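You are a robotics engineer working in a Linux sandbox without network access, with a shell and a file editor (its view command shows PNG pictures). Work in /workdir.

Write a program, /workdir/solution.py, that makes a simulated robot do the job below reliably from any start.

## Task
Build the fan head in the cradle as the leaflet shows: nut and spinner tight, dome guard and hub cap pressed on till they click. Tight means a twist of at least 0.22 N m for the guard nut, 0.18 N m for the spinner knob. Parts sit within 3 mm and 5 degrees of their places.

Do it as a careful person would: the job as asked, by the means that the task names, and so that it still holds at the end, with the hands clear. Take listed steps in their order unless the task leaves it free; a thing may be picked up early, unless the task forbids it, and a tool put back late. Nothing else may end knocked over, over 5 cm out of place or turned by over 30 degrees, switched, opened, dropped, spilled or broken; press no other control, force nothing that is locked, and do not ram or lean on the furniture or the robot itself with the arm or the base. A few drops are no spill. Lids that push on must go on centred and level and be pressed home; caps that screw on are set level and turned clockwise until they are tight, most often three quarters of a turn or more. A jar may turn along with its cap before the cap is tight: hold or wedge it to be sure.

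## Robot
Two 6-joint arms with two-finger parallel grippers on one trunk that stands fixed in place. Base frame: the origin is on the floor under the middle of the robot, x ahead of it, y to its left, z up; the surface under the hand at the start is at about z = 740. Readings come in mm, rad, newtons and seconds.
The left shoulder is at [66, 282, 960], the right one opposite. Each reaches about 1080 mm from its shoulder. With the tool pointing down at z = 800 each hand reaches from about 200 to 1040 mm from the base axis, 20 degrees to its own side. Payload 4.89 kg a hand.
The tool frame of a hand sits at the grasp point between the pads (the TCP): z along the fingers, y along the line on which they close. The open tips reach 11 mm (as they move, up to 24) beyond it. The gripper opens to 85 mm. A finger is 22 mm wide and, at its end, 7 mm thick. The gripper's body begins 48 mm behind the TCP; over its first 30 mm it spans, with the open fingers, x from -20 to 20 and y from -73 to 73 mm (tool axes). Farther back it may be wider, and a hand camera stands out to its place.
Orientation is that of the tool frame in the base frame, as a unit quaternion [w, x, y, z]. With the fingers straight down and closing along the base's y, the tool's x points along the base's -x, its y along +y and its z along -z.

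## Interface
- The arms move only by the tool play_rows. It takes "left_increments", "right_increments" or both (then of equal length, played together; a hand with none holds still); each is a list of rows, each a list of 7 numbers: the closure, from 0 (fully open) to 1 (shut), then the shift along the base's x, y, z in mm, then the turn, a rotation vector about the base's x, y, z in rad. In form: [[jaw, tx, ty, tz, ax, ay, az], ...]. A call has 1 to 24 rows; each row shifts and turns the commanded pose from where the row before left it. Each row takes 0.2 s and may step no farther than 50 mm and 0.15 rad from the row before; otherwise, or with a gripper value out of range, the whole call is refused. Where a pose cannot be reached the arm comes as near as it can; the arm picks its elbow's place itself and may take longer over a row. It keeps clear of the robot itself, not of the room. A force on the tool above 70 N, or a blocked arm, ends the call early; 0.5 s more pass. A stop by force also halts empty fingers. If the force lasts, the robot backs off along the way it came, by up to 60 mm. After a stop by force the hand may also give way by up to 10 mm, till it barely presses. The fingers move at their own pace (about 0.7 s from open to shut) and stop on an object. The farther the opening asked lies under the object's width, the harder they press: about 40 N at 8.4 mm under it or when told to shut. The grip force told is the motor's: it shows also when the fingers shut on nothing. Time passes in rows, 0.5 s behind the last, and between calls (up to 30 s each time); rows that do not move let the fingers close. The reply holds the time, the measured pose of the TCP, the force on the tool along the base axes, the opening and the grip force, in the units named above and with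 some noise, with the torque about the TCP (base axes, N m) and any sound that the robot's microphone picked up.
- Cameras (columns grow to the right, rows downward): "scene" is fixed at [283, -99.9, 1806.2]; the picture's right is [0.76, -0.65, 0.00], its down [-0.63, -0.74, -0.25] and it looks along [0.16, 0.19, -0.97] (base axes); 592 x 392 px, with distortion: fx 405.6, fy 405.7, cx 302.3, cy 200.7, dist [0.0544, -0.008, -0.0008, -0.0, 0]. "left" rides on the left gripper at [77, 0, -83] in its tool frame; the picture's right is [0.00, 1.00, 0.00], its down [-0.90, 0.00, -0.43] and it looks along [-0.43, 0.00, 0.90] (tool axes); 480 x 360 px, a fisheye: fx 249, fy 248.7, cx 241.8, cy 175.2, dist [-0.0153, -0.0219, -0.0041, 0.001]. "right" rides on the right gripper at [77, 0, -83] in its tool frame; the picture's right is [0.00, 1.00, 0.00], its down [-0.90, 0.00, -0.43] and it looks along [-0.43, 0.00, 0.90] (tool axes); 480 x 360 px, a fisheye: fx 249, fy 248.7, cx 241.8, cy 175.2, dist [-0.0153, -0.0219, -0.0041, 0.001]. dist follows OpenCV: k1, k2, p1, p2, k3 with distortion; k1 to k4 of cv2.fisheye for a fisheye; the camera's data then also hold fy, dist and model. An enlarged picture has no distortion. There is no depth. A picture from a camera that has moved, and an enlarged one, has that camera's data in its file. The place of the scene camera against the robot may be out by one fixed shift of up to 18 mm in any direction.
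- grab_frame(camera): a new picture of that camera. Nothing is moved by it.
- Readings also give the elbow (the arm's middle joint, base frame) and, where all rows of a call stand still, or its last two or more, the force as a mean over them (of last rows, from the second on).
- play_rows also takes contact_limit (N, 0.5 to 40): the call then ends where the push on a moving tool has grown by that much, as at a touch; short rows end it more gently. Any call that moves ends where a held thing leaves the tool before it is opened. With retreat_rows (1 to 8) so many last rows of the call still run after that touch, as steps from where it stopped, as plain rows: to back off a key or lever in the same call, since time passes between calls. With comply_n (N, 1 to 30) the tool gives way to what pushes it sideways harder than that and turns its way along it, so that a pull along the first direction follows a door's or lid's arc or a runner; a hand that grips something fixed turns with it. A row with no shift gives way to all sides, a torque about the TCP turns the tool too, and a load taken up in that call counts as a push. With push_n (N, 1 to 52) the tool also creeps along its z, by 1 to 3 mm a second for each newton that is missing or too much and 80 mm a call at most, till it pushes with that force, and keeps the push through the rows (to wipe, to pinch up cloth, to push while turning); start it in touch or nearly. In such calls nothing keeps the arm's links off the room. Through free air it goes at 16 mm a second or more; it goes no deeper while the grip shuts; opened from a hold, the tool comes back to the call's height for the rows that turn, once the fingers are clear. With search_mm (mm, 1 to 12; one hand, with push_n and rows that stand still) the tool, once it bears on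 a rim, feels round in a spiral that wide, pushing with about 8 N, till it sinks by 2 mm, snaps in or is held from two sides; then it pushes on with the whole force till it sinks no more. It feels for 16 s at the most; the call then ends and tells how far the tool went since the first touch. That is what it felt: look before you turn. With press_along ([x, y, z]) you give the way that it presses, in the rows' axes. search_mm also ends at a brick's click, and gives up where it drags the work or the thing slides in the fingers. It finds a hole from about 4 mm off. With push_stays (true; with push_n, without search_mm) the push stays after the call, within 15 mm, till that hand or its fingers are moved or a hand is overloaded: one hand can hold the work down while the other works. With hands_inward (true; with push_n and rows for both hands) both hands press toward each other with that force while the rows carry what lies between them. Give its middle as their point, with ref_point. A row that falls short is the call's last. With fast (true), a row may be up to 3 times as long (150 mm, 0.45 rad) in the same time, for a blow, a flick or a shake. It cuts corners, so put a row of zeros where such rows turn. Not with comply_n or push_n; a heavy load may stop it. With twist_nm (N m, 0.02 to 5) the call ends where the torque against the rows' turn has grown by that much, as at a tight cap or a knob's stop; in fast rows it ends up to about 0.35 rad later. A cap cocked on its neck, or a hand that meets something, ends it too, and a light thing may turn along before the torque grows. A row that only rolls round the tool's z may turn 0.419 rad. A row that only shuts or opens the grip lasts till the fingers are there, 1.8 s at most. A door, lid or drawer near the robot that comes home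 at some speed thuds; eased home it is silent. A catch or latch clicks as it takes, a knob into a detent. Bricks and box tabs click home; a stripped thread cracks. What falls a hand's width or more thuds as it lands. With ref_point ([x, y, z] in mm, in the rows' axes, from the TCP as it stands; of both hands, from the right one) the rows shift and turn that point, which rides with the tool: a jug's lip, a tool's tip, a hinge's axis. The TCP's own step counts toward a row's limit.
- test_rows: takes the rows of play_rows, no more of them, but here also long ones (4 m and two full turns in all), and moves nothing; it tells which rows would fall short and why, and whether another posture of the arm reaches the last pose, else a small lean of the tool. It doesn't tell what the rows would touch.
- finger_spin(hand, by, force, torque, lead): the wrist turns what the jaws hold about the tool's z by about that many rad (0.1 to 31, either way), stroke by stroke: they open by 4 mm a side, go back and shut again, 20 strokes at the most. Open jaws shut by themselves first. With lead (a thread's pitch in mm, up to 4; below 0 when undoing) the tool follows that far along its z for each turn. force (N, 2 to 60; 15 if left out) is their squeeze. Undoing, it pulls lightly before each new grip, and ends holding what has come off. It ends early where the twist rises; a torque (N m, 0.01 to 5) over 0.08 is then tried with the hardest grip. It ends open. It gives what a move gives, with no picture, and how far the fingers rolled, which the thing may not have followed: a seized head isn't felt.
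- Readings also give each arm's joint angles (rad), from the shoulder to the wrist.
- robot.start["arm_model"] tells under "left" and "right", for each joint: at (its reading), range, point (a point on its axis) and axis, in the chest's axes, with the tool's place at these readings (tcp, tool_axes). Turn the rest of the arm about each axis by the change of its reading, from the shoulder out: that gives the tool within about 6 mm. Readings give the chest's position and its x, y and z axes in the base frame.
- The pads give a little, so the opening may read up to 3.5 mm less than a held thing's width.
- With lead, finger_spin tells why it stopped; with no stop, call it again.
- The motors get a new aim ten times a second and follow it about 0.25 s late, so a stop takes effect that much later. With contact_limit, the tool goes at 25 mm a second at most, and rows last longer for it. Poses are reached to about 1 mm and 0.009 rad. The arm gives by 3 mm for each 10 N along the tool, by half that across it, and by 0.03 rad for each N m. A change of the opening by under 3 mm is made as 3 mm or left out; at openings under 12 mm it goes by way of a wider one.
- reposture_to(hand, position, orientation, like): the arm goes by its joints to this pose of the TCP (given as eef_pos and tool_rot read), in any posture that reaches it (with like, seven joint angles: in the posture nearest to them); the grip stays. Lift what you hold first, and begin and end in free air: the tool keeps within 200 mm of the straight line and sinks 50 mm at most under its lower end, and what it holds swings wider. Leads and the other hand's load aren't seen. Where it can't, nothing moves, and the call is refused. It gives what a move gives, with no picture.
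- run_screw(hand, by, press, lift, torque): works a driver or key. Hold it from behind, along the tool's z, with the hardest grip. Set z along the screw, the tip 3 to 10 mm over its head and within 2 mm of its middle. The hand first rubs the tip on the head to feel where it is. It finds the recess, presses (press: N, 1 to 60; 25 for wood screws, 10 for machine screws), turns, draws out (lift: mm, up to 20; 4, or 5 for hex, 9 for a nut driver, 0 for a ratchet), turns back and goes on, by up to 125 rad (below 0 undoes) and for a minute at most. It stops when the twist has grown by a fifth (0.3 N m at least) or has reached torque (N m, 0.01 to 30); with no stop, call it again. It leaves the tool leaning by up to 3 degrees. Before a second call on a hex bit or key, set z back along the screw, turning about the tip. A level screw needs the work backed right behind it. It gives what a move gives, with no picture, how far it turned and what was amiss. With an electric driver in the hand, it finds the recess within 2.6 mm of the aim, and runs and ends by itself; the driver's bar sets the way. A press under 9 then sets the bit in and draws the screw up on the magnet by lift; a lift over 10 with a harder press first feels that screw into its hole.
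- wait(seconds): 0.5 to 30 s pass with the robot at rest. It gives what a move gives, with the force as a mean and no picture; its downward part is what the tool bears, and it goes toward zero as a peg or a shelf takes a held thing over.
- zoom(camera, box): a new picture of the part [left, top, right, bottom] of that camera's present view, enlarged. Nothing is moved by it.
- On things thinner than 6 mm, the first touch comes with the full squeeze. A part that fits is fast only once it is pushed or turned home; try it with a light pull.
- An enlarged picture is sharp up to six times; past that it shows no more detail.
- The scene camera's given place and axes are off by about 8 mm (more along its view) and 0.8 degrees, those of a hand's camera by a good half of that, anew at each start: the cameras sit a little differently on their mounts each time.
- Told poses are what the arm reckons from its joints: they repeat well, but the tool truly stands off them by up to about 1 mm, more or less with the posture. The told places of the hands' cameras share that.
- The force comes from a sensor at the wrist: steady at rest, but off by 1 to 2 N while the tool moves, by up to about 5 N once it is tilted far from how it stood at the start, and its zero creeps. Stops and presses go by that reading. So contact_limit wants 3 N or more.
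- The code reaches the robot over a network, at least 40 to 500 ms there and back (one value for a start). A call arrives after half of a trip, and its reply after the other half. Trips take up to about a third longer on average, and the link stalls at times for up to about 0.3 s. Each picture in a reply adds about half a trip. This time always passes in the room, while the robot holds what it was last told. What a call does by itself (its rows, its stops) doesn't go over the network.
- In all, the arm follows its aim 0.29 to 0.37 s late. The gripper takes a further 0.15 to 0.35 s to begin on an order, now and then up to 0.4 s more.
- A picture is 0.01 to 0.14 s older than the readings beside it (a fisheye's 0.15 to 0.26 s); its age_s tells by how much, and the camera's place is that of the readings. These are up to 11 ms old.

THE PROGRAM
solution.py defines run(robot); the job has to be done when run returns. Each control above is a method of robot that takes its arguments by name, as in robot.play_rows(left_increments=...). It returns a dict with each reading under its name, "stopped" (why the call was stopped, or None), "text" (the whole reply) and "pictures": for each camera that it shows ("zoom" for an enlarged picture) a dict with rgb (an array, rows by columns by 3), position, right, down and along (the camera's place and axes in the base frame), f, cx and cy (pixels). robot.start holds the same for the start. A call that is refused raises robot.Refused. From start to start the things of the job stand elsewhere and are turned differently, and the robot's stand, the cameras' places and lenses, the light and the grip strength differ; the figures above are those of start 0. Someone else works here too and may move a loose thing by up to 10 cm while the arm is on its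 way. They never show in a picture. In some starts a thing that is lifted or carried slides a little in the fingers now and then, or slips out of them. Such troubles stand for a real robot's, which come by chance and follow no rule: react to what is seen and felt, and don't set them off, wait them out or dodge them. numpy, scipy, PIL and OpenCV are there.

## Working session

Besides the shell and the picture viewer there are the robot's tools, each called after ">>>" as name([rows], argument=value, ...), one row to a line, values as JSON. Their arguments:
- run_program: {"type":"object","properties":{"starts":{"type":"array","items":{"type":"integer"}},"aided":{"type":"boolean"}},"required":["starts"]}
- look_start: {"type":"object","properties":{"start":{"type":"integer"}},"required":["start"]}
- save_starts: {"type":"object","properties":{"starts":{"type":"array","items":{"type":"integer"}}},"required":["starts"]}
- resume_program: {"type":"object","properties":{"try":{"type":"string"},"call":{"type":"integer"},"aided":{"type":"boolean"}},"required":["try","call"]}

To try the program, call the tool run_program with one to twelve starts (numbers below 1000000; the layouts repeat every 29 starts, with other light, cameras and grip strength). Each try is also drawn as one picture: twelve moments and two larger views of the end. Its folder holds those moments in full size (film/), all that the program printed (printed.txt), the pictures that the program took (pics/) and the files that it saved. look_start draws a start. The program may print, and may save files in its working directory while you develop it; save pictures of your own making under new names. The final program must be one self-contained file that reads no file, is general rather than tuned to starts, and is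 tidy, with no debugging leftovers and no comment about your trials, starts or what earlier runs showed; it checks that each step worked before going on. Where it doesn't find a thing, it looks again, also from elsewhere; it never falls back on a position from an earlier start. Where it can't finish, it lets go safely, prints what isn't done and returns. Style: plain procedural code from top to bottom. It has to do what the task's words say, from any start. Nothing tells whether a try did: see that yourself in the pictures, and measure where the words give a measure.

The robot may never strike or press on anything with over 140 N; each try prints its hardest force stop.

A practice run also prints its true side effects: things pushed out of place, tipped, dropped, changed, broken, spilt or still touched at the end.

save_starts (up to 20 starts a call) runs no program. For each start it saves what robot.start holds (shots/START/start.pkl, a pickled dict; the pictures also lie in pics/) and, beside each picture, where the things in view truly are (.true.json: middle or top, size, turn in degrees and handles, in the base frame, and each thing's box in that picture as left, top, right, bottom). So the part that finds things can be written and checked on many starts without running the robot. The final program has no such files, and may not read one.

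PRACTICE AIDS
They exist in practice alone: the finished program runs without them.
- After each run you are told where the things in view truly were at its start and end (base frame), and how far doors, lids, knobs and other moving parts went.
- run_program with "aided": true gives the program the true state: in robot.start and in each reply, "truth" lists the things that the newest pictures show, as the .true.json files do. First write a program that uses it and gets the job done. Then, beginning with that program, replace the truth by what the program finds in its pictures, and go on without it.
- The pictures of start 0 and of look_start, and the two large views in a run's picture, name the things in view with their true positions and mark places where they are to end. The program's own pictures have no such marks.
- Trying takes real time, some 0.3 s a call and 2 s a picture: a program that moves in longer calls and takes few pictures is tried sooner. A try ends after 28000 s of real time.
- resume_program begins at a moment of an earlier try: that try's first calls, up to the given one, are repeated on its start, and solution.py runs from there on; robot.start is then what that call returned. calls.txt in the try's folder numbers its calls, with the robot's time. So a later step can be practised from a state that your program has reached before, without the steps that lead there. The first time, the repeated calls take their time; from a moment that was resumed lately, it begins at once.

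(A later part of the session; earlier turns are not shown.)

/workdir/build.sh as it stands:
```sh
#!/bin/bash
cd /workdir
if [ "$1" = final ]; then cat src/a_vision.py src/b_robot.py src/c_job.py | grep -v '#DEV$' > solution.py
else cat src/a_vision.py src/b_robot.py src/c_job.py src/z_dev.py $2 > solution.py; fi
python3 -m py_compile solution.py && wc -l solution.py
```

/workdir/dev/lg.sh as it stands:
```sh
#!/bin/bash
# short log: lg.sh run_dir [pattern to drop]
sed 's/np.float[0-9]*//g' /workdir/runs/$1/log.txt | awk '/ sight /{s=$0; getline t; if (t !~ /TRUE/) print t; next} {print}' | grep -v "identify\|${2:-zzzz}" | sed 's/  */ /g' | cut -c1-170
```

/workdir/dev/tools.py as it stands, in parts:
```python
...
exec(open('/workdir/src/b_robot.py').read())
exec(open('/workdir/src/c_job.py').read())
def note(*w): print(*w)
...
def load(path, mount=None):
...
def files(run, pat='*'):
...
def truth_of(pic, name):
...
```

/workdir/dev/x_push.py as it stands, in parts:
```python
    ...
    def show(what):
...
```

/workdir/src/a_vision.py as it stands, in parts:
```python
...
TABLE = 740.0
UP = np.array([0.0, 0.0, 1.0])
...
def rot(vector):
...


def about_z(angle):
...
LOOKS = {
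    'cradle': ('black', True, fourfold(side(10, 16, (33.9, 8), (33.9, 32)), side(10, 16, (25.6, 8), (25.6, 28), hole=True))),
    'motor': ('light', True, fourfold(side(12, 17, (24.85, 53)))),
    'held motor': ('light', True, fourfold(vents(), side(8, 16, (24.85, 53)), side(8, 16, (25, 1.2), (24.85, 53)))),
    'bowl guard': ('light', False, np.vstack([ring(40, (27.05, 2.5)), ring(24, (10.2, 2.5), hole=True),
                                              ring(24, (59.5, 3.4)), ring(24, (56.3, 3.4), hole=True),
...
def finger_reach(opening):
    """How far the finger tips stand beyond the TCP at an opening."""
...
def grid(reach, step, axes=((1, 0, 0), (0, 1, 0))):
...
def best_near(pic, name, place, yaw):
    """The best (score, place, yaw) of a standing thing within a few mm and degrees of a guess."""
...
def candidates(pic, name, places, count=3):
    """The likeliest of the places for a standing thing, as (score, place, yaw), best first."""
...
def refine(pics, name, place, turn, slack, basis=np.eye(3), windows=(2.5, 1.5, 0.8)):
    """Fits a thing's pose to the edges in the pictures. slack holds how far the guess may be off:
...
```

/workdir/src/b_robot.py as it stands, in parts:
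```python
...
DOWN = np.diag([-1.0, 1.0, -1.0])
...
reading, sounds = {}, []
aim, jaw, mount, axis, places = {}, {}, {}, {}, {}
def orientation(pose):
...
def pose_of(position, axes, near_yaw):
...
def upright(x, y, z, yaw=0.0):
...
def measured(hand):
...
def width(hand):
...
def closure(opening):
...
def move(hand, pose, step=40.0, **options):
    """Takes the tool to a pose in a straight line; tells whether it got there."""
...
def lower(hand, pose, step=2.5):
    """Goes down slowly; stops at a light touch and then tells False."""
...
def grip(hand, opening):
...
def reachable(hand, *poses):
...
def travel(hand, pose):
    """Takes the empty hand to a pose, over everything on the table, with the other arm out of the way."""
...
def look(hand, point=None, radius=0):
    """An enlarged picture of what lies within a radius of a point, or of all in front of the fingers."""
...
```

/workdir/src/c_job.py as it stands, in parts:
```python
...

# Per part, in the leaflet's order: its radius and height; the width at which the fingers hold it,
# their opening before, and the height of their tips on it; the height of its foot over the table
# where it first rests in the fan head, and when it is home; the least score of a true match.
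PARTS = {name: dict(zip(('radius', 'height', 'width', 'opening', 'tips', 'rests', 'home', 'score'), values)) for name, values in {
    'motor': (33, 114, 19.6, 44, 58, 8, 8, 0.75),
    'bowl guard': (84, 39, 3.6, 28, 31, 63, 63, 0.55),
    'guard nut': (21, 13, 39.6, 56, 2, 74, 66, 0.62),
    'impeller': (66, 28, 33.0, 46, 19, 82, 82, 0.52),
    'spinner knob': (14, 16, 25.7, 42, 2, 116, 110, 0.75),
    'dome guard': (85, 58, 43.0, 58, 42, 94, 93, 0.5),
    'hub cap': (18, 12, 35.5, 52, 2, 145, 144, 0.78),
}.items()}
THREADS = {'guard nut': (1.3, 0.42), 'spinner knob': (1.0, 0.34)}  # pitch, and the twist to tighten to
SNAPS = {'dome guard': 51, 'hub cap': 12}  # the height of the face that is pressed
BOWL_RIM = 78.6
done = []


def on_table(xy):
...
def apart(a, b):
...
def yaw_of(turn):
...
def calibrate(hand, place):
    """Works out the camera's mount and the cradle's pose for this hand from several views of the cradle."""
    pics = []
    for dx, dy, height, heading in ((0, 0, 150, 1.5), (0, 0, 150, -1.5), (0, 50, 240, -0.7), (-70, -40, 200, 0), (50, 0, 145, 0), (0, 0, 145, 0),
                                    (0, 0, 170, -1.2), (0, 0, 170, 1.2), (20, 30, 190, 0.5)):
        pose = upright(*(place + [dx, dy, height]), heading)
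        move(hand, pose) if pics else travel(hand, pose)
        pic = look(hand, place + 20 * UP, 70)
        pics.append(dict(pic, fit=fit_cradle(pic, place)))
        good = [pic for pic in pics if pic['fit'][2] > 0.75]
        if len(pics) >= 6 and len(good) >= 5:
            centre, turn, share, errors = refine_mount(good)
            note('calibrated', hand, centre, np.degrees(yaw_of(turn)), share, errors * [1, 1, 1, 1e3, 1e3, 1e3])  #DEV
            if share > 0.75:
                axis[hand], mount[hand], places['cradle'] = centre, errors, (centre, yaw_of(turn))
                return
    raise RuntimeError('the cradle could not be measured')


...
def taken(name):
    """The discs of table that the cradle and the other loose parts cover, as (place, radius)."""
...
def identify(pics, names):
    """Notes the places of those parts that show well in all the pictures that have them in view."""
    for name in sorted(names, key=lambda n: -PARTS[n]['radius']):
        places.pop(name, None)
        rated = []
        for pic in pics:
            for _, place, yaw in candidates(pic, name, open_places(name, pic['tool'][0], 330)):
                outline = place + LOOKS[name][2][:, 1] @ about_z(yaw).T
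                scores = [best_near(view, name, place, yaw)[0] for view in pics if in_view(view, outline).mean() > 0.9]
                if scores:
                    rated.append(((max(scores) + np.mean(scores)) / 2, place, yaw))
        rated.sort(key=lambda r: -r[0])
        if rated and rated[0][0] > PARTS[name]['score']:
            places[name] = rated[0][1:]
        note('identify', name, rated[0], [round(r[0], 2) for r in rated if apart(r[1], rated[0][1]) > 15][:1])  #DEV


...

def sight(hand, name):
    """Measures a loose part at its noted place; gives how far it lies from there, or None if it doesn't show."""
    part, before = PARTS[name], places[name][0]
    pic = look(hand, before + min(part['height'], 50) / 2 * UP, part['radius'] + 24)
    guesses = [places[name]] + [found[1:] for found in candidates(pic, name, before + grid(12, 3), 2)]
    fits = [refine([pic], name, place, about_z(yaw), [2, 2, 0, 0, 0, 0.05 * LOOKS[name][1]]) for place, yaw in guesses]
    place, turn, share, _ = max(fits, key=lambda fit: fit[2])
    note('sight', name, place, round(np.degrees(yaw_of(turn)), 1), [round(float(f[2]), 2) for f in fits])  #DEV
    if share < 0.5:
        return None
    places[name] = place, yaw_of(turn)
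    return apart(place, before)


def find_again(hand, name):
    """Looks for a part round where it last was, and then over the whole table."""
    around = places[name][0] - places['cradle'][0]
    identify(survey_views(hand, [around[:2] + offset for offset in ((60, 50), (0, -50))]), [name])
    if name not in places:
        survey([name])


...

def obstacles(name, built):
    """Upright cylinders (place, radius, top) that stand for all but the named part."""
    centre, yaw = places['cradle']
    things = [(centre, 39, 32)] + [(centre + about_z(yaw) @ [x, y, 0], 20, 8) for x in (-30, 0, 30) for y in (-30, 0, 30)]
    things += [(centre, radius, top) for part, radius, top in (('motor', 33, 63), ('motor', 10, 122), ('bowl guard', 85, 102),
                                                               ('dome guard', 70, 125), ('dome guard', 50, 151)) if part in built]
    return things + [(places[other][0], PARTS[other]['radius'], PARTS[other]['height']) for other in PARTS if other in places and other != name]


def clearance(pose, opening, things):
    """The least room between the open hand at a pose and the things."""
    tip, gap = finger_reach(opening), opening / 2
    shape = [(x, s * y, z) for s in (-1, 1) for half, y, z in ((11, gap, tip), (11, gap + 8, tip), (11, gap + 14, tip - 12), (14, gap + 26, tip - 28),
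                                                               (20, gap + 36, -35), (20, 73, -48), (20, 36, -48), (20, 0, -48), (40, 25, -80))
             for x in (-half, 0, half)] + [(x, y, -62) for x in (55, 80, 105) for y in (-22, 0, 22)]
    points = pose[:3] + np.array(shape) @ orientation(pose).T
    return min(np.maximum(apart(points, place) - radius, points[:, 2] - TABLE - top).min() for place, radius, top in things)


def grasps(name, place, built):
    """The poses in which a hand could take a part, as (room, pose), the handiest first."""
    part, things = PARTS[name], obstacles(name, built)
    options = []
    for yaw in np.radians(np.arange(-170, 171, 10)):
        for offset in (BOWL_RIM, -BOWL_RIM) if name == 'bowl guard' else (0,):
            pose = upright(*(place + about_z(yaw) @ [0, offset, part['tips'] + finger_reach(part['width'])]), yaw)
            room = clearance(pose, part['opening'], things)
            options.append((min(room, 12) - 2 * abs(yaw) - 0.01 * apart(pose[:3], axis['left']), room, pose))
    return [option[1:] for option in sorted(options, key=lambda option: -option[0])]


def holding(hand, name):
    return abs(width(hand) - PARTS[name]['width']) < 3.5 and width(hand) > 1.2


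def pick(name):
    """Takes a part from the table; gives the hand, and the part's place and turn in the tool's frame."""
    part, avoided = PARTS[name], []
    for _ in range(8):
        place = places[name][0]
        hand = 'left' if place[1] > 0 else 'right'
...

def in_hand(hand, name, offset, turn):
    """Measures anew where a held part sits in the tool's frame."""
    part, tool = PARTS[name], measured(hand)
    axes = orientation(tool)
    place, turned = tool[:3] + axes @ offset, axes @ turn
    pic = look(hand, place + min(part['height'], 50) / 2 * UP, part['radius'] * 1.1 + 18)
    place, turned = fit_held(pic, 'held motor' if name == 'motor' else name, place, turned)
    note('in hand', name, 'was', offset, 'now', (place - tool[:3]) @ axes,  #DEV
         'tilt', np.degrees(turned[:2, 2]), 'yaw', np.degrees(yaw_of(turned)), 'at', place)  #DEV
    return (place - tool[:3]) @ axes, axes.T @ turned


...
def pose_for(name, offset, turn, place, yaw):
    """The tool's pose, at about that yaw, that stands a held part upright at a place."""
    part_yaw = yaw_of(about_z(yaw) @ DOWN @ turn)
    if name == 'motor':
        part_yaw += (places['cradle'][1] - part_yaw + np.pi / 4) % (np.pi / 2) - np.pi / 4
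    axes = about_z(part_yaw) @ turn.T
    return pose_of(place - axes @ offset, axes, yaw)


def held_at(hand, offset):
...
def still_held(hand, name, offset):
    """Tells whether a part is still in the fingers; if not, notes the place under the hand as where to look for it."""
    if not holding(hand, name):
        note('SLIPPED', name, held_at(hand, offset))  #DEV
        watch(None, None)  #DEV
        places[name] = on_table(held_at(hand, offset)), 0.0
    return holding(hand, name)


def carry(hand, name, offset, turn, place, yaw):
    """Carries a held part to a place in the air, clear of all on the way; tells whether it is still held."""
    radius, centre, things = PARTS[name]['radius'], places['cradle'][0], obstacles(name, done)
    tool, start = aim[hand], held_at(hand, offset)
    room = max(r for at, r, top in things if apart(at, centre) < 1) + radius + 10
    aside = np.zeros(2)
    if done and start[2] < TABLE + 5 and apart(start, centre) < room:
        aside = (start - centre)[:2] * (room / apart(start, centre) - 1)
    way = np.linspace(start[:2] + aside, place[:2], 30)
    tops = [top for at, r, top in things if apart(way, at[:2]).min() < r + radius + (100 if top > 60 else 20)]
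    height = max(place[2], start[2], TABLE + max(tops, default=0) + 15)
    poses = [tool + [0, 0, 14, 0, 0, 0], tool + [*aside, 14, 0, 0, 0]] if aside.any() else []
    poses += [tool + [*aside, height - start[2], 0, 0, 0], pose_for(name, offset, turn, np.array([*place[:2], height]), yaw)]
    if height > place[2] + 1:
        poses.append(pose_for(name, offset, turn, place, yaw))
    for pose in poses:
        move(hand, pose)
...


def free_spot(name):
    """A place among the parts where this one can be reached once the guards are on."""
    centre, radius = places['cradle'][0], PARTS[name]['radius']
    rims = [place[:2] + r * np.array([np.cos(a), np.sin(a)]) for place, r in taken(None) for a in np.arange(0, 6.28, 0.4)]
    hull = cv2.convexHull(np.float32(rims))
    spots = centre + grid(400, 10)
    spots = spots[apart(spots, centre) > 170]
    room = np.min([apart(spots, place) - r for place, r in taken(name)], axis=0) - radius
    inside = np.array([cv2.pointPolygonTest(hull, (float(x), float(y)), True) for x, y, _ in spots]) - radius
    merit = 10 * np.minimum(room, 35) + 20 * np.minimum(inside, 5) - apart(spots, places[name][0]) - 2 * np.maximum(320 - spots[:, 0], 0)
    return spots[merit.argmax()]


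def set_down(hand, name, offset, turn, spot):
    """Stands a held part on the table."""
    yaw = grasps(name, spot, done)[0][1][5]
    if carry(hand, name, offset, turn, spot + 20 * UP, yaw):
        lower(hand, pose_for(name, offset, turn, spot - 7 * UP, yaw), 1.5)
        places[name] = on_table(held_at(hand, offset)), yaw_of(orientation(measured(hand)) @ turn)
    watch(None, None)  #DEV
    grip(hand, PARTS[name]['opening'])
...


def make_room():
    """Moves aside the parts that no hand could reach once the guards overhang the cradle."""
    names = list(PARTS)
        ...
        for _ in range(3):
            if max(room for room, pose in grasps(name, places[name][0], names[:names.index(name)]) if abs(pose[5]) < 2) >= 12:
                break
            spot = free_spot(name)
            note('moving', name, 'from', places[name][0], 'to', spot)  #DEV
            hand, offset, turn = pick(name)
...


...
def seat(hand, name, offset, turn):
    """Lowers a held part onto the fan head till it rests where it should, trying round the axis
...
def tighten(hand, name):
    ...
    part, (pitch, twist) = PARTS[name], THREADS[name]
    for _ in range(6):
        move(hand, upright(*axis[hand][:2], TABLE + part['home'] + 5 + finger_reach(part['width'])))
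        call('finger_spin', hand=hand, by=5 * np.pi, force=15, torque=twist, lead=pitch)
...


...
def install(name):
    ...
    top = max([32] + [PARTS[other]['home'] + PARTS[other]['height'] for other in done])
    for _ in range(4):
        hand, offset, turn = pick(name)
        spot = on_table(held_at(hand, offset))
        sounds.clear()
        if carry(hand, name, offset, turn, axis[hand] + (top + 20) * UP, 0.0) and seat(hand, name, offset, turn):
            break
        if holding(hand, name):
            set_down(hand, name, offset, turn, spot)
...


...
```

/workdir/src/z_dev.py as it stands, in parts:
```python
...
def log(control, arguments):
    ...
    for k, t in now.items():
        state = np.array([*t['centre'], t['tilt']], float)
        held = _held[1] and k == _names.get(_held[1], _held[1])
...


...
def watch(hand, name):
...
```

```bash
cd /workdir && for s in 2 4 9 16; do echo == $s; dev/lg.sh 029_start$s | grep -B3 -A2 "SLIPPED" | cut -c1-165; done
```

```text
== 2
[ 163.3] HELD spinner knob [ -1.56 0.26 18.1 0. -74.11] tool [360.4 153.7 786.1 0. -0. 0. ] w 25.6
[ 201.2] ! play_rows ['stopped in row 4 (left hand): the held thing left the tool; the commanded pose is now the measured one']
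[ 201.2] HELD fan motor [-6.86 0.53 80.19 0. 45.23] tool [390.3 337.5 877.2 0. 0. -0. ] w 0.0
[ 201.2] SLIPPED motor [389.97 337.42 794.4 ]
[ 227.6] HELD fan motor [ 0.1 0.2 25.1 0. 44.66] tool [396.2 336.8 874.1 -0. 0. 0.01] w 19.5
[ 230.6] shares 0.97 0.97 [-0.44 -0.67 -0.93] [-0.37 -0.69 -1.44]
--
 TRUE ([540.0, 70.0], [748.0, 862.0], 'tilt', 0, 'yaw', 0.0)
[ 272.9] ! play_rows ['heard: thud', 'stopped in row 6 (left hand): the held thing left the tool; the commanded pose is now the measured one']
[ 272.9] HELD bowl guard [ 7.31 72.66 173.47 3. -80.11] tool [607.8 238.7 937.6 -0. 0. 0. ] w 0.0
[ 272.9] SLIPPED bowl guard [607.08 317.05 882.06]
[ 274.7] MOVED bowl guard [600. 311. 764. 3.] -> [604. 312. 759. 0.] [740.0, 779.0]
[ 295.7] HELD bowl guard [ -1.23 79.02 34.23 0. -80.66] tool [603.3 231.2 936.7 -0.01 0. -0.01] w 3.1
--
[ 635.6] HELD spinner knob [ -1.1 0.1 18.2 0. -72.89] tool [379.9 127.9 908.2 0. -0. -0. ] w 25.2
[ 637.2] ! play_rows ['heard: thud', 'stopped in row 4 (left hand): the held thing left the tool; the commanded pose is now the measured one']
[ 637.2] HELD spinner knob [ 67.31 25.64 160.92 0. -70.89] tool [483.9 88.9 908.6 0. 0. -0. ] w 0.0
[ 637.2] SLIPPED spinner knob [483.76 89.18 882.3 ]
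[ 674.8] HELD spinner knob [ -0.72 0.08 18. 0. -29.19] tool [414.3 114.2 908. -0. 0. -0.35] w 26.0
[ 677.0] shares 0.95 0.95 [-0.16 -1.16 -0.47] [ 0.43 -1.25 -1.46]
--
[ 898.5] HELD dome guard [ 0.07 -0. 34.9 0. -77.66] tool [ 575. -109. 949.9 -0. -0. -0.01] w 43.3
[ 900.2] ! play_rows ['stopped in row 4 (right hand): the held thing left the tool; the commanded pose is now the measured one']
[ 900.2] HELD dome guard [ 3.2 -36.3 125.55 55. -71. ] tool [549.2 24.8 950.4 -0. -0. 0. ] w 0.0
[ 900.2] SLIPPED dome guard [549.17 24.46 886.3 ]
[ 997.3] STOPPED not found: dome guard
[1002.6] END ['motor', 'bowl guard', 'guard nut', 'impeller', 'spinner knob'] 13.23
== 4
[ 194.3] HELD fan motor [ -0.7 -0.45 26.1 0. -101.11] tool [268.3 282.4 877.1 0. 0. 0. ] w 19.2
[ 195.6] ! play_rows ['stopped in row 4 (left hand): the held thing left the tool; the commanded pose is now the measured one']
[ 195.6] HELD fan motor [ 65.82 101.67 80.6 0. -107.16] tool [348.7 182.5 877.4 0. 0. 0.09] w 0.0
[ 195.6] SLIPPED motor [348.64 182.37 793.8 ]
[ 282.2] STOPPED the motor could not be picked up
[ 286.0] END [] 10.95
== 9
[ 465.7] HELD fan impeller [ 1.44 -0.1 28.7 0. 131.89] tool [434.5 139.1 795.7 -0. 0. 0. ] w 33.6
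[ 468.7] ! play_rows ['stopped in row 4 (left hand): the held thing left the tool; the commanded pose is now the measured one']
[ 468.7] HELD fan impeller [ 5.95 -0.59 163.78 0. 135.23] tool [430.3 139.9 917.8 -0. -0. -0. ] w 0.0
[ 468.7] SLIPPED impeller [430.33 139.92 875.1 ]
[ 488.7] HELD fan impeller [ 1.06 0.35 28. 0. 135.11] tool [426. 138.7 924. -0. -0. -0. ] w 33.6
[ 490.9] HELD fan impeller [ 1.36 -0.05 27.9 0. 139.11] tool [591.3 119.1 923.9 -0. -0. -0. ] w 33.1
== 16
[ 247.4] HELD bowl guard [ -0.68 -77.77 36.05 0. -143.89] tool [703.4 81.7 809.2 0. -0. -0. ] w 3.2
[ 250.4] ! play_rows ['stopped in row 5 (left hand): the held thing left the tool; the commanded pose is now the measured one']
[ 250.4] HELD bowl guard [ 6.98 -39.34 179.13 0. -142.89] tool [705.7 84.4 937.9 -0.01 -0. -0. ] w 0.0
[ 250.4] SLIPPED bowl guard [705.67 5.63 883.03]
[ 284.4] HELD bowl guard [ 0.39 78.17 34.54 0. -143.23] tool [699.7 -34.1 937.7 -0. -0. 0. ] w 2.8
[ 287.4] shares 0.83 0.82 [ 0.82 -0.21 0.11] [ 0.82 -0.2 0.13]
--
 TRUE ([608.0, -85.0], [806.0, 819.0], 'tilt', 0, 'yaw', 14.0)
[ 551.0] ! play_rows ['stopped in row 5 (right hand): the held thing left the tool; the commanded pose is now the measured one']
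[ 551.0] HELD fan impeller [ 1.15 2.12 168.61 0. 77.23] tool [445.8 -28.8 922.6 0. -0. -0. ] w 0.0
[ 551.0] SLIPPED impeller [446.15 -28.9 880. ]
[ 559.6] MOVED fan impeller [445. -26. 754. 0.] -> [506. -3. 754. 0.] [740.0, 768.0]
[ 563.1] MOVED fan impeller [506. -3. 754. 0.] -> [520. 3. 754. 0.] [740.0, 768.0]
[ 603.0] ! play_rows ['stopped in row 3 (left hand): the held thing left the tool; the commanded pose is now the measured one']
[ 603.0] HELD fan impeller [ 0.29 2.08 42.7 0. 108.27] tool [520.1 3. 796.7 0. -0. -0.53] w 0.0
[ 603.0] SLIPPED impeller [520. 3.24 754. ]
[ 625.7] HELD fan impeller [ -0.26 0.22 28.2 0. 107.91] tool [520.6 5.9 796.2 0. -0. -0.52] w 32.4
[ 631.4] shares 0.94 0.94 [-0.01 0.33 0.13] [-0.01 0.33 0.14]
```

View /workdir/runs/029_start2/film.png

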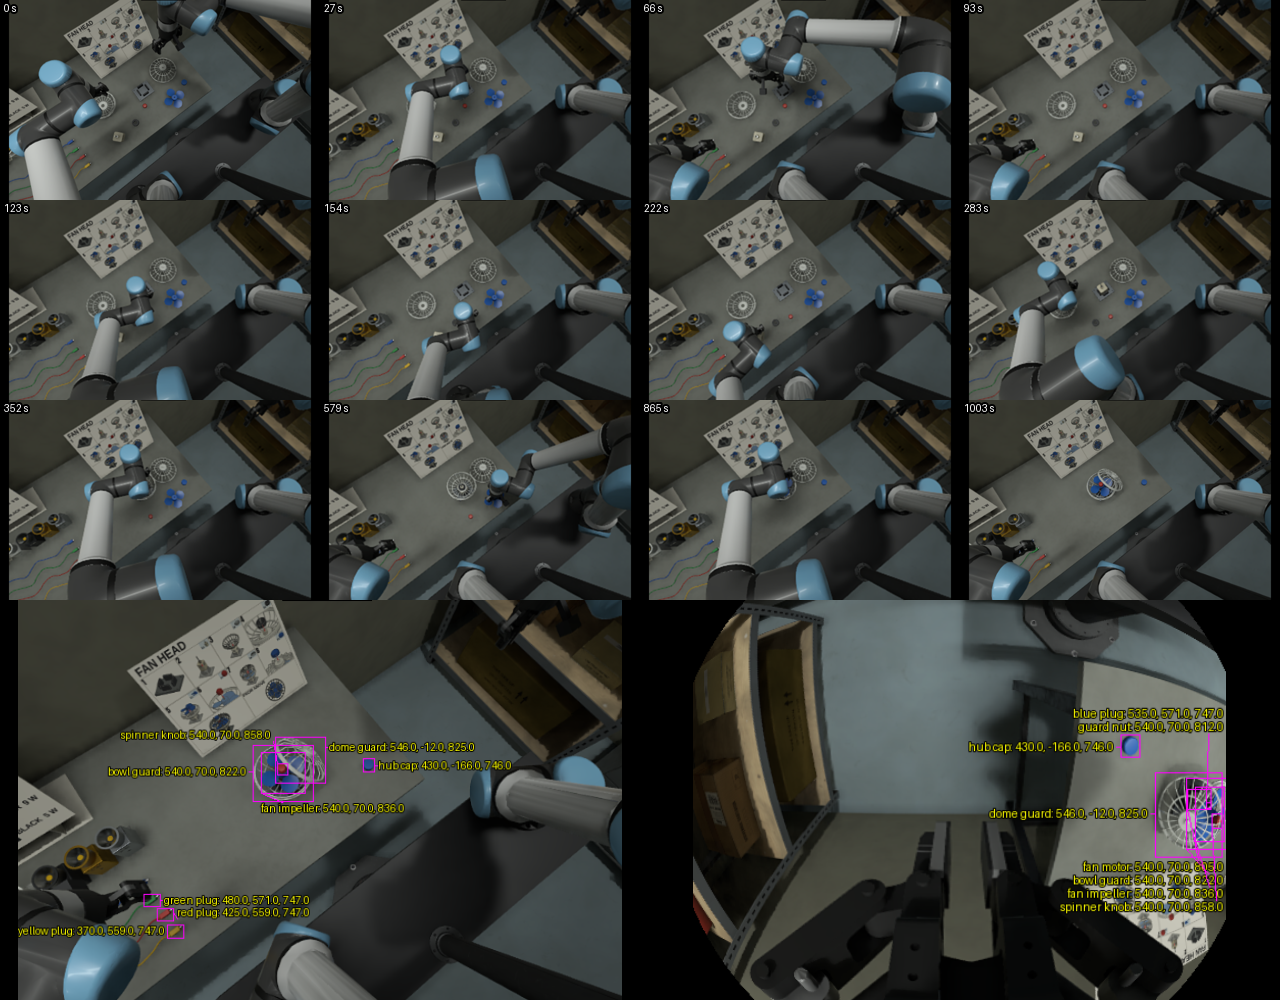

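```bash
cd /workdir && sed -i "s/state = np.array(\[\*t\['centre'\], t\['tilt'\]\], float)/if 'tilt' not in t or 'centre' not in t:\n            continue\n        state = np.array([*t['centre'], t['tilt']], float)/" src/z_dev.py && cat > dev/v13.py <<'E'
exec(open('/workdir/dev/tools.py').read())
import collections
T=collections.defaultdict(list); F=collections.defaultdict(list)
for run in sorted(glob.glob('/workdir/runs/029_*')):
    for f in files(os.path.basename(run),'sight'):
        p=load(f); name=p['d']['name']; before=p['d']['state']['before']
        t=truth_of(p,name)
        c=candidates(p,name,before+grid(12,3),2)
        for sc,place,yaw in c:
            a,turn,sh,_=refine([p],name,place,about_z(yaw),[2,2,0,0,0,.05*LOOKS[name][1]])
            sc2=best_near(p,name,a,yaw_of(turn))[0]
            ok=t is not None and apart(a,t[0])<2.5
            (T if ok else F)[name].append((sh,sc2,f[14:]))
for n in PARTS:
    t=np.array([x[:2] for x in T[n]]); f=np.array([x[:2] for x in F[n]])
    print(n,len(t),'true lowest share',np.sort(t[:,0])[:4],'score',np.sort(t[:,1])[:4],'sum',np.sort(t.sum(1))[:3],'| false',len(f),np.sort(f[:,0])[-3:],np.sort(f[:,1])[-3:],np.sort(f.sum(1))[-3:])
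    print('    ',min(T[n],key=lambda x:x[0]+x[1])[2],max(F[n],key=lambda x:x[0]+x[1])[2])
E
python3 dev/v13.py
```

```text
motor 24 true lowest share [0.88 0.94 0.96 0.96] score [0.61 0.66 0.69 0.69] sum [1.61 1.63 1.65] | false 54 [0.62 0.65 0.65] [0.55 0.6  0.88] [1.1  1.19 1.48]
     029_start1/p025_sight_motor.pkl 029_start2/p027_sight_motor.pkl
bowl guard 26 true lowest share [0.51 0.6  0.69 0.72] score [0.83 0.83 0.83 0.83] sum [1.34 1.43 1.53] | false 30 [0.27 0.3  0.3 ] [0.65 0.67 0.83] [0.76 0.77 0.94]
     029_start11/p038_sight_bowl.pkl 029_start10/p025_sight_bowl.pkl
guard nut 23 true lowest share [0.74 0.78 0.79 0.79] score [0.61 0.65 0.76 0.77] sum [1.39 1.45 1.57] | false 31 [0.49 0.56 0.74] [0.64 0.68 0.8 ] [1.17 1.27 1.31]
     029_start11/p042_sight_guard.pkl 029_start12/p029_sight_guard.pkl
impeller 25 true lowest share [0.82 0.83 0.83 0.9 ] score [0.79 0.79 0.79 0.8 ] sum [1.69 1.7  1.7 ] | false 29 [0.43 0.43 0.5 ] [0.82 0.9  0.91] [1.2  1.24 1.3 ]
     029_start14/p042_sight_impeller.pkl 029_start5/p037_sight_impeller.pkl
spinner knob 46 true lowest share [0.75 0.94 0.94 0.96] score [0.95 0.96 0.96 0.96] sum [1.7  1.91 1.92] | false 56 [0.54 0.65 0.69] [0.96 0.96 0.98] [1.32 1.38 1.54]
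     029_start10/p037_sight_spinner.pkl 029_start16/p021_sight_spinner.pkl
dome guard 18 true lowest share [0.78 0.83 0.87 0.88] score [0.58 0.63 0.64 0.65] sum [1.36 1.48 1.5 ] | false 20 [0.24 0.25 0.26] [0.18 0.22 0.25] [0.38 0.42 0.47]
     029_start5/p045_sight_dome.pkl 029_start2/p058_sight_dome.pkl
hub cap 22 true lowest share [0.75 0.78 0.82 0.83] score [0.94 0.95 0.96 0.96] sum [1.69 1.75 1.79] | false 22 [0.28 0.35 0.35] [0.97 0.98 1.  ] [1.22 1.22 1.33]
     029_start16/p063_sight_hub.pkl 029_start4/p022_sight_hub.pkl
```

```bash
cd /workdir && cp -r src /workdir/dev/src_v1 && python3 - <<'E'
p='src/c_job.py'; s=open(p).read()
a=s.index("# Per part, in the leaflet's order"); b=s.index("THREADS =")
s=s[:a]+'''# Per part, in the leaflet's order: its radius and height; the width at which the fingers hold it,
# their opening before, and the height of their tips on it; the height of its foot over the table
# where it first rests in the fan head, and when it is home; the least score of a match from afar,
# and the least share of its outline that has to fit from close by.
PARTS = {name: dict(zip(('radius', 'height', 'width', 'opening', 'tips', 'rests', 'home', 'score', 'share'), values)) for name, values in {
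    'motor': (33, 114, 19.6, 44, 58, 8, 8, 0.75, 0.72),
    'bowl guard': (84, 39, 3.6, 28, 31, 63, 63, 0.55, 0.42),
    'guard nut': (21, 13, 39.6, 56, 2, 74, 66, 0.62, 0.6),
    'impeller': (66, 28, 33.0, 46, 19, 82, 82, 0.52, 0.6),
    'spinner knob': (14, 16, 25.7, 42, 2, 116, 110, 0.75, 0.6),
    'dome guard': (85, 58, 43.0, 58, 42, 94, 93, 0.5, 0.48),
    'hub cap': (18, 12, 35.5, 52, 2, 145, 144, 0.78, 0.55),
}.items()}
'''+s[b:]
s=s.replace("errors, (centre, yaw_of(turn))","errors, (centre, turn)")
s=s.replace("            places[name] = rated[0][1:]\n","            places[name] = rated[0][1], about_z(rated[0][2])\n")
a=s.index("def sight("); b=s.index("def find_again(")
s=s[:a]+'''def sight(hand, name):
    """Measures a loose part at its noted place; gives how far it lies from there, or None if it doesn't show."""
    part, (before, turn) = PARTS[name], places[name]
    pic = look(hand, before + turn[:, 2] * min(part['height'], 50) / 2, part['radius'] + 24)
    guesses, slack = [places[name]], [2, 2, 2, 0.03, 0.03]
    if before[2] == TABLE:
        guesses += [(place, about_z(yaw)) for _, place, yaw in candidates(pic, name, before + grid(12, 3), 2)]
        slack = [2, 2, 0, 0, 0]
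    fits = [refine([pic], name, place, turn, slack + [0.05 * LOOKS[name][1]], turn) for place, turn in guesses]
    place, turn, share, _ = max(fits, key=lambda fit: fit[2])
    note('sight', name, place, round(np.degrees(yaw_of(turn)), 1), [round(float(f[2]), 2) for f in fits])  #DEV
    if share < part['share']:
        return None
    places[name] = place, turn
    return np.linalg.norm(place - before)


'''+s[b:]
a=s.index("def obstacles("); b=s.index("def in_hand(")
s=s[:a]+'''def obstacles(name, built):
    """Upright cylinders (place, radius, bottom, top) that stand for all but the named part."""
    centre, turn = places['cradle']
    things = [(centre, 39, 0, 32)] + [(centre + turn @ [x, y, 0], 20, 0, 8) for x in (-30, 0, 30) for y in (-30, 0, 30)]
    things += [(centre, *size) for part, *size in (('motor', 33, 0, 63), ('motor', 10, 0, 122), ('bowl guard', 72, 63, 102), ('bowl guard', 85, 78, 102),
                                                   ('dome guard', 70, 90, 125), ('dome guard', 50, 90, 151)) if part in built]
    return things + [(places[other][0], PARTS[other]['radius'], 0, PARTS[other]['height']) for other in PARTS if other in places and other != name]


def clearance(pose, opening, things):
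    """The least room that the open hand has at a pose, to the things and behind its fingers to the table."""
    tip, gap = finger_reach(opening), opening / 2
    shape = [(x, s * y, z) for s in (-1, 1) for half, y, z in ((11, gap, tip), (11, gap + 8, tip), (11, gap + 14, tip - 12), (14, gap + 26, tip - 28),
                                                               (20, gap + 36, -35), (20, 73, -48), (20, 36, -48), (20, 0, -48), (40, 25, -80), (45, 25, -130))
             for x in (-half, 0, half)] + [(x, y, z) for x in (55, 80, 105) for y in (-22, 0, 22) for z in (-62, -100)]
    points = pose[:3] + np.array(shape) @ orientation(pose).T
    height = points[:, 2] - TABLE
    rooms = [np.max([apart(points, place) - radius, bottom - height, height - top], axis=0).min() for place, radius, bottom, top in things]
    return min(*rooms, height[np.array(shape)[:, 2] < 0].min() - 5, 12 * height.min())


def backed(pose, distance):
    """A pose drawn back along the fingers."""
    return np.array([*(pose[:3] - distance * orientation(pose)[:, 2]), *pose[3:]])


def grasps(name, place, turn, built, leans=(0,)):
    """The poses in which a hand could take a part, as (room, pose), the handiest first."""
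    part, things = PARTS[name], obstacles(name, built)
    options = []
    for lean in leans:
        for heading in np.radians(np.arange(-170, 181, 10)):
            for offset in (BOWL_RIM, -BOWL_RIM) if name == 'bowl guard' else (0,):
                level = turn @ about_z(heading - yaw_of(turn))
                axes = level @ rot([0, lean, 0]) @ DOWN
                tips = place + level @ [0, offset, part['tips'] + 5 * abs(np.sin(lean))]
                pose = pose_of(tips - axes @ [-6 * np.sign(lean), 0, finger_reach(part['width'])], axes, 0.0)
                room = min(clearance(backed(pose, back), part['opening'], things) for back in ((0, 30, 60) if lean else (0,)))
                options.append((min(room, 12) - 2 * abs(pose[5]) - 0.01 * apart(pose[:3], axis['left']) - 12 * np.hypot(*pose[3:5]), room, pose))
    return [option[1:] for option in sorted(options, key=lambda option: -option[0])]


def choose_grasp(hand, name, avoided):
    """The handiest grasp that has room and is in reach; the hand leans only where it has to."""
    for leans in ((0,), (-0.3, 0.3), (-0.6, 0.6), (-0.95, 0.95)):
        for room, pose in grasps(name, *places[name], done, leans):
            if room > 2 and all(np.linalg.norm(pose[3:] - other[3:]) > 0.5 for other in avoided):
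                if reachable(hand, np.array([*backed(pose, 80)[:2], TABLE + 220, *pose[3:]]), backed(pose, 80), pose):
                    return pose
    raise RuntimeError(f'there is no room for the hand at the {name}')


def holding(hand, name):
    return abs(width(hand) - PARTS[name]['width']) < 3.5 and width(hand) > 1.2


def pick(name):
    """Takes a loose part; gives the hand, and the part's place and turn in the tool's frame."""
    part, avoided = PARTS[name], []
    lift = part['height'] - part['tips'] + 14
    for _ in range(8):
        place = places[name][0]
        hand = 'left' if place[1] > 0 else 'right'
        jaw[hand] = closure(part['opening'] + 20)
        travel(hand, upright(max(place[0] - 15, 330), place[1], TABLE + 250))
        if sight(hand, name) is None:
            find_again(hand, name)
            continue
        pose = choose_grasp(hand, name, avoided)
        note('grasp', name, pose)  #DEV
        place = places[name][0]
        jaw[hand] = closure(part['opening'])
        travel(hand, backed(pose, max(80, lift + 30)))
        move(hand, backed(pose, lift + 30))
        moved = sight(hand, name) if lower(hand, backed(pose, lift)) else None
        if moved is not None and moved < 3:
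            pose[:3] += places[name][0] - place
            move(hand, backed(pose, lift))
            if lower(hand, pose) or np.linalg.norm(measured(hand)[:3] - pose[:3]) < 2.5:
                grip(hand, 0)
                if holding(hand, name):
                    tool = measured(hand)
                    place, turn = places.pop(name)
                    watch(hand, name)  #DEV
                    return hand, (place - tool[:3]) @ orientation(tool), orientation(tool).T @ turn
                grip(hand, part['opening'])
            avoided.append(pose)
        move(hand, backed(pose, max(80, lift + 30)))
    raise RuntimeError(f'the {name} could not be picked up')


'''+s[b:]
s=s.replace("part_yaw += (places['cradle'][1] - part_yaw","part_yaw += (yaw_of(places['cradle'][1]) - part_yaw")
s=s.replace("        places[name] = on_table(held_at(hand, offset)), 0.0\n","        places[name] = on_table(held_at(hand, offset)), np.eye(3)\n")
s=s.replace("max(r for at, r, top in things","max(r for at, r, _, _ in things").replace("[top for at, r, top in things","[top for at, r, _, top in things")
s=s.replace('''    yaw = grasps(name, spot, done)[0][1][5]
''','''    yaw = aim[hand][5] if leaning(turn) else grasps(name, spot, np.eye(3), done)[0][1][5]
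''')
s=s.replace('''yaw_of(orientation(measured(hand)) @ turn)
''','''about_z(yaw_of(orientation(measured(hand)) @ turn))
''')
s=s.replace('''def set_down(''','''def leaning(turn):
    """Whether a part with this turn in the tool's frame is held aslant."""
    return turn[2, 2] > -0.99


def set_down(''')
s=s.replace("grasps(name, places[name][0], names[:names.index(name)])","grasps(name, *places[name], names[:names.index(name)])")
s=s.replace('''        spot = on_table(held_at(hand, offset))
        sounds.clear()
        if carry(hand, name, offset, turn, axis[hand] + (top + 20) * UP, 0.0) and seat(hand, name, offset, turn):
            break
''','''        spot = free_spot(name, held_at(hand, offset))
        sounds.clear()
        if not leaning(turn) and carry(hand, name, offset, turn, axis[hand] + (top + 20) * UP, 0.0) and seat(hand, name, offset, turn):
            break
''')
s=s.replace("""    for _ in range(4):
        hand, offset, turn = pick(name)""","""    for _ in range(6):
        hand, offset, turn = pick(name)""")
s=s.replace('''def free_spot(name):
    """A place among the parts where this one can be reached once the guards are on."""''','''def free_spot(name, near):
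    """A place among those where parts have stood at which this one can be reached once the guards are on."""''')
s=s.replace('''    rims = [place[:2] + r * np.array([np.cos(a), np.sin(a)]) for place, r in taken(None) for a in np.arange(0, 6.28, 0.4)]
''','''    rims = [place[:2] + r * np.array([np.cos(a), np.sin(a)]) for place, r in stood for a in np.arange(0, 6.28, 0.4)]
''')
s=s.replace("    spots = spots[apart(spots, centre) > 170]\n","    spots = spots[(apart(spots, centre) > max(170, 100 + radius)) & (spots[:, 0] > 320)]\n")
s=s.replace("- apart(spots, places[name][0]) - 2 * np.maximum(320 - spots[:, 0], 0)","- apart(spots, near)")
s=s.replace("spot = free_spot(name)\n","spot = free_spot(name, places[name][0])\n")
s=s.replace("done = []\n","done, stood = [], []\n")
s=s.replace("        make_room()\n        for name in PARTS","        stood.extend(taken(None))\n        make_room()\n        for name in PARTS")
open(p,'w').write(s)
E
cat > dev/v14.py <<'E'
exec(open('/workdir/dev/tools.py').read())
import time
places['cradle']=np.array([440,120,740.]),np.eye(3); axis['left']=places['cradle'][0]
for xy in ([269,384],[440,20],[520,120],[370,120]):
  for leans in ((0,), (-0.3, 0.3), (-0.6, 0.6), (-0.95, 0.95)):
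    t=time.time()
    g=grasps('hub cap',on_table(xy),np.eye(3),list(PARTS)[:6],leans)
    room,pose=g[0]; A=orientation(pose); tip=finger_reach(35.5)
    print(xy,leans,round(room,1),pose,'corners',[round((pose[:3]+A@[x,0,tip])[2]-740,1) for x in (-11,11)],sum(r>2 for r,_ in g),round(time.time()-t,2))
E
python3 dev/v14.py
```

```text
[269, 384] (0,) 27.5 [269.   384.   764.92   0.    -0.     0.  ] corners [np.float64(2.0), np.float64(2.0)] 36 0.01
[269, 384] (-0.3, 0.3) 25.2 [270.04 384.   767.15   0.     0.3    0.  ] corners [np.float64(2.0), np.float64(8.5)] 72 0.06
[269, 384] (-0.6, 0.6) 20.5 [276.99 384.   767.13   0.     0.6    0.  ] corners [np.float64(2.0), np.float64(14.4)] 72 0.06
[269, 384] (-0.95, 0.95) 12.3 [284.15 384.   764.28   0.     0.95   0.  ] corners [np.float64(2.0), np.float64(19.9)] 36 0.06
[440, 20] (0,) -5.0 [440.    20.   764.92   0.    -0.     1.57] corners [np.float64(2.0), np.float64(2.0)] 0 0.01
[440, 20] (-0.3, 0.3) 11.2 [439.82  18.97 767.15   0.3   -0.05   1.4 ] corners [np.float64(8.5), np.float64(2.0)] 5 0.06
[440, 20] (-0.6, 0.6) 13.6 [436.    13.08 767.13   0.52  -0.3    1.05] corners [np.float64(14.4), np.float64(2.0)] 12 0.06
[440, 20] (-0.95, 0.95) 12.3 [451.61  10.26 764.28   0.61   0.73  -0.7 ] corners [np.float64(2.0), np.float64(19.9)] 15 0.06
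[520, 120] (0,) -15.1 [520.   120.   764.92   0.    -0.    -0.87] corners [np.float64(2.0), np.float64(2.0)] 0 0.01
[520, 120] (-0.3, 0.3) -0.9 [521.04 120.   767.15   0.     0.3   -3.14] corners [np.float64(8.5), np.float64(2.0)] 0 0.06
[520, 120] (-0.6, 0.6) 11.7 [527.87 118.61 767.13   0.1    0.59   2.97] corners [np.float64(14.4), np.float64(2.0)] 7 0.06
[520, 120] (-0.95, 0.95) 12.3 [535.15 120.   764.28   0.     0.95   0.  ] corners [np.float64(2.0), np.float64(19.9)] 13 0.06
[370, 120] (0,) -14.9 [370.   120.   764.92   0.    -0.     0.  ] corners [np.float64(2.0), np.float64(2.0)] 0 0.01
[370, 120] (-0.3, 0.3) -8.2 [368.96 120.   767.15   0.    -0.3    0.  ] corners [np.float64(8.5), np.float64(2.0)] 0 0.06
[370, 120] (-0.6, 0.6) 3.6 [362.01 120.   767.13   0.    -0.6    0.  ] corners [np.float64(14.4), np.float64(2.0)] 3 0.06
[370, 120] (-0.95, 0.95) 12.3 [355.08 117.37 764.28   0.16  -0.94  -2.97] corners [np.float64(2.0), np.float64(19.9)] 7 0.06
```

```bash
cd /workdir && python3 - <<'E'
p='src/c_job.py'; s=open(p).read()
s=s.replace('''    poses = [tool + [0, 0, 14, 0, 0, 0], tool + [*aside, 14, 0, 0, 0]] if aside.any() else []
    poses += [tool + [*aside, height - start[2], 0, 0, 0], pose_for(name, offset, turn, np.array([*place[:2], height]), yaw)]
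''','''    sag = radius * np.hypot(*(orientation(tool) @ turn)[:2, 2])
    poses = [backed(tool, 14), backed(tool, 14) + [*aside, 0, 0, 0, 0]] if aside.any() else []
    poses += [np.array([*(poses or [tool])[-1][:2], tool[2] + height + sag - start[2], *tool[3:]]),
              pose_for(name, offset, turn, np.array([*place[:2], height]), yaw)]
''')
open(p,'w').write(s)
E
./build.sh
```

```text
945 solution.py
```

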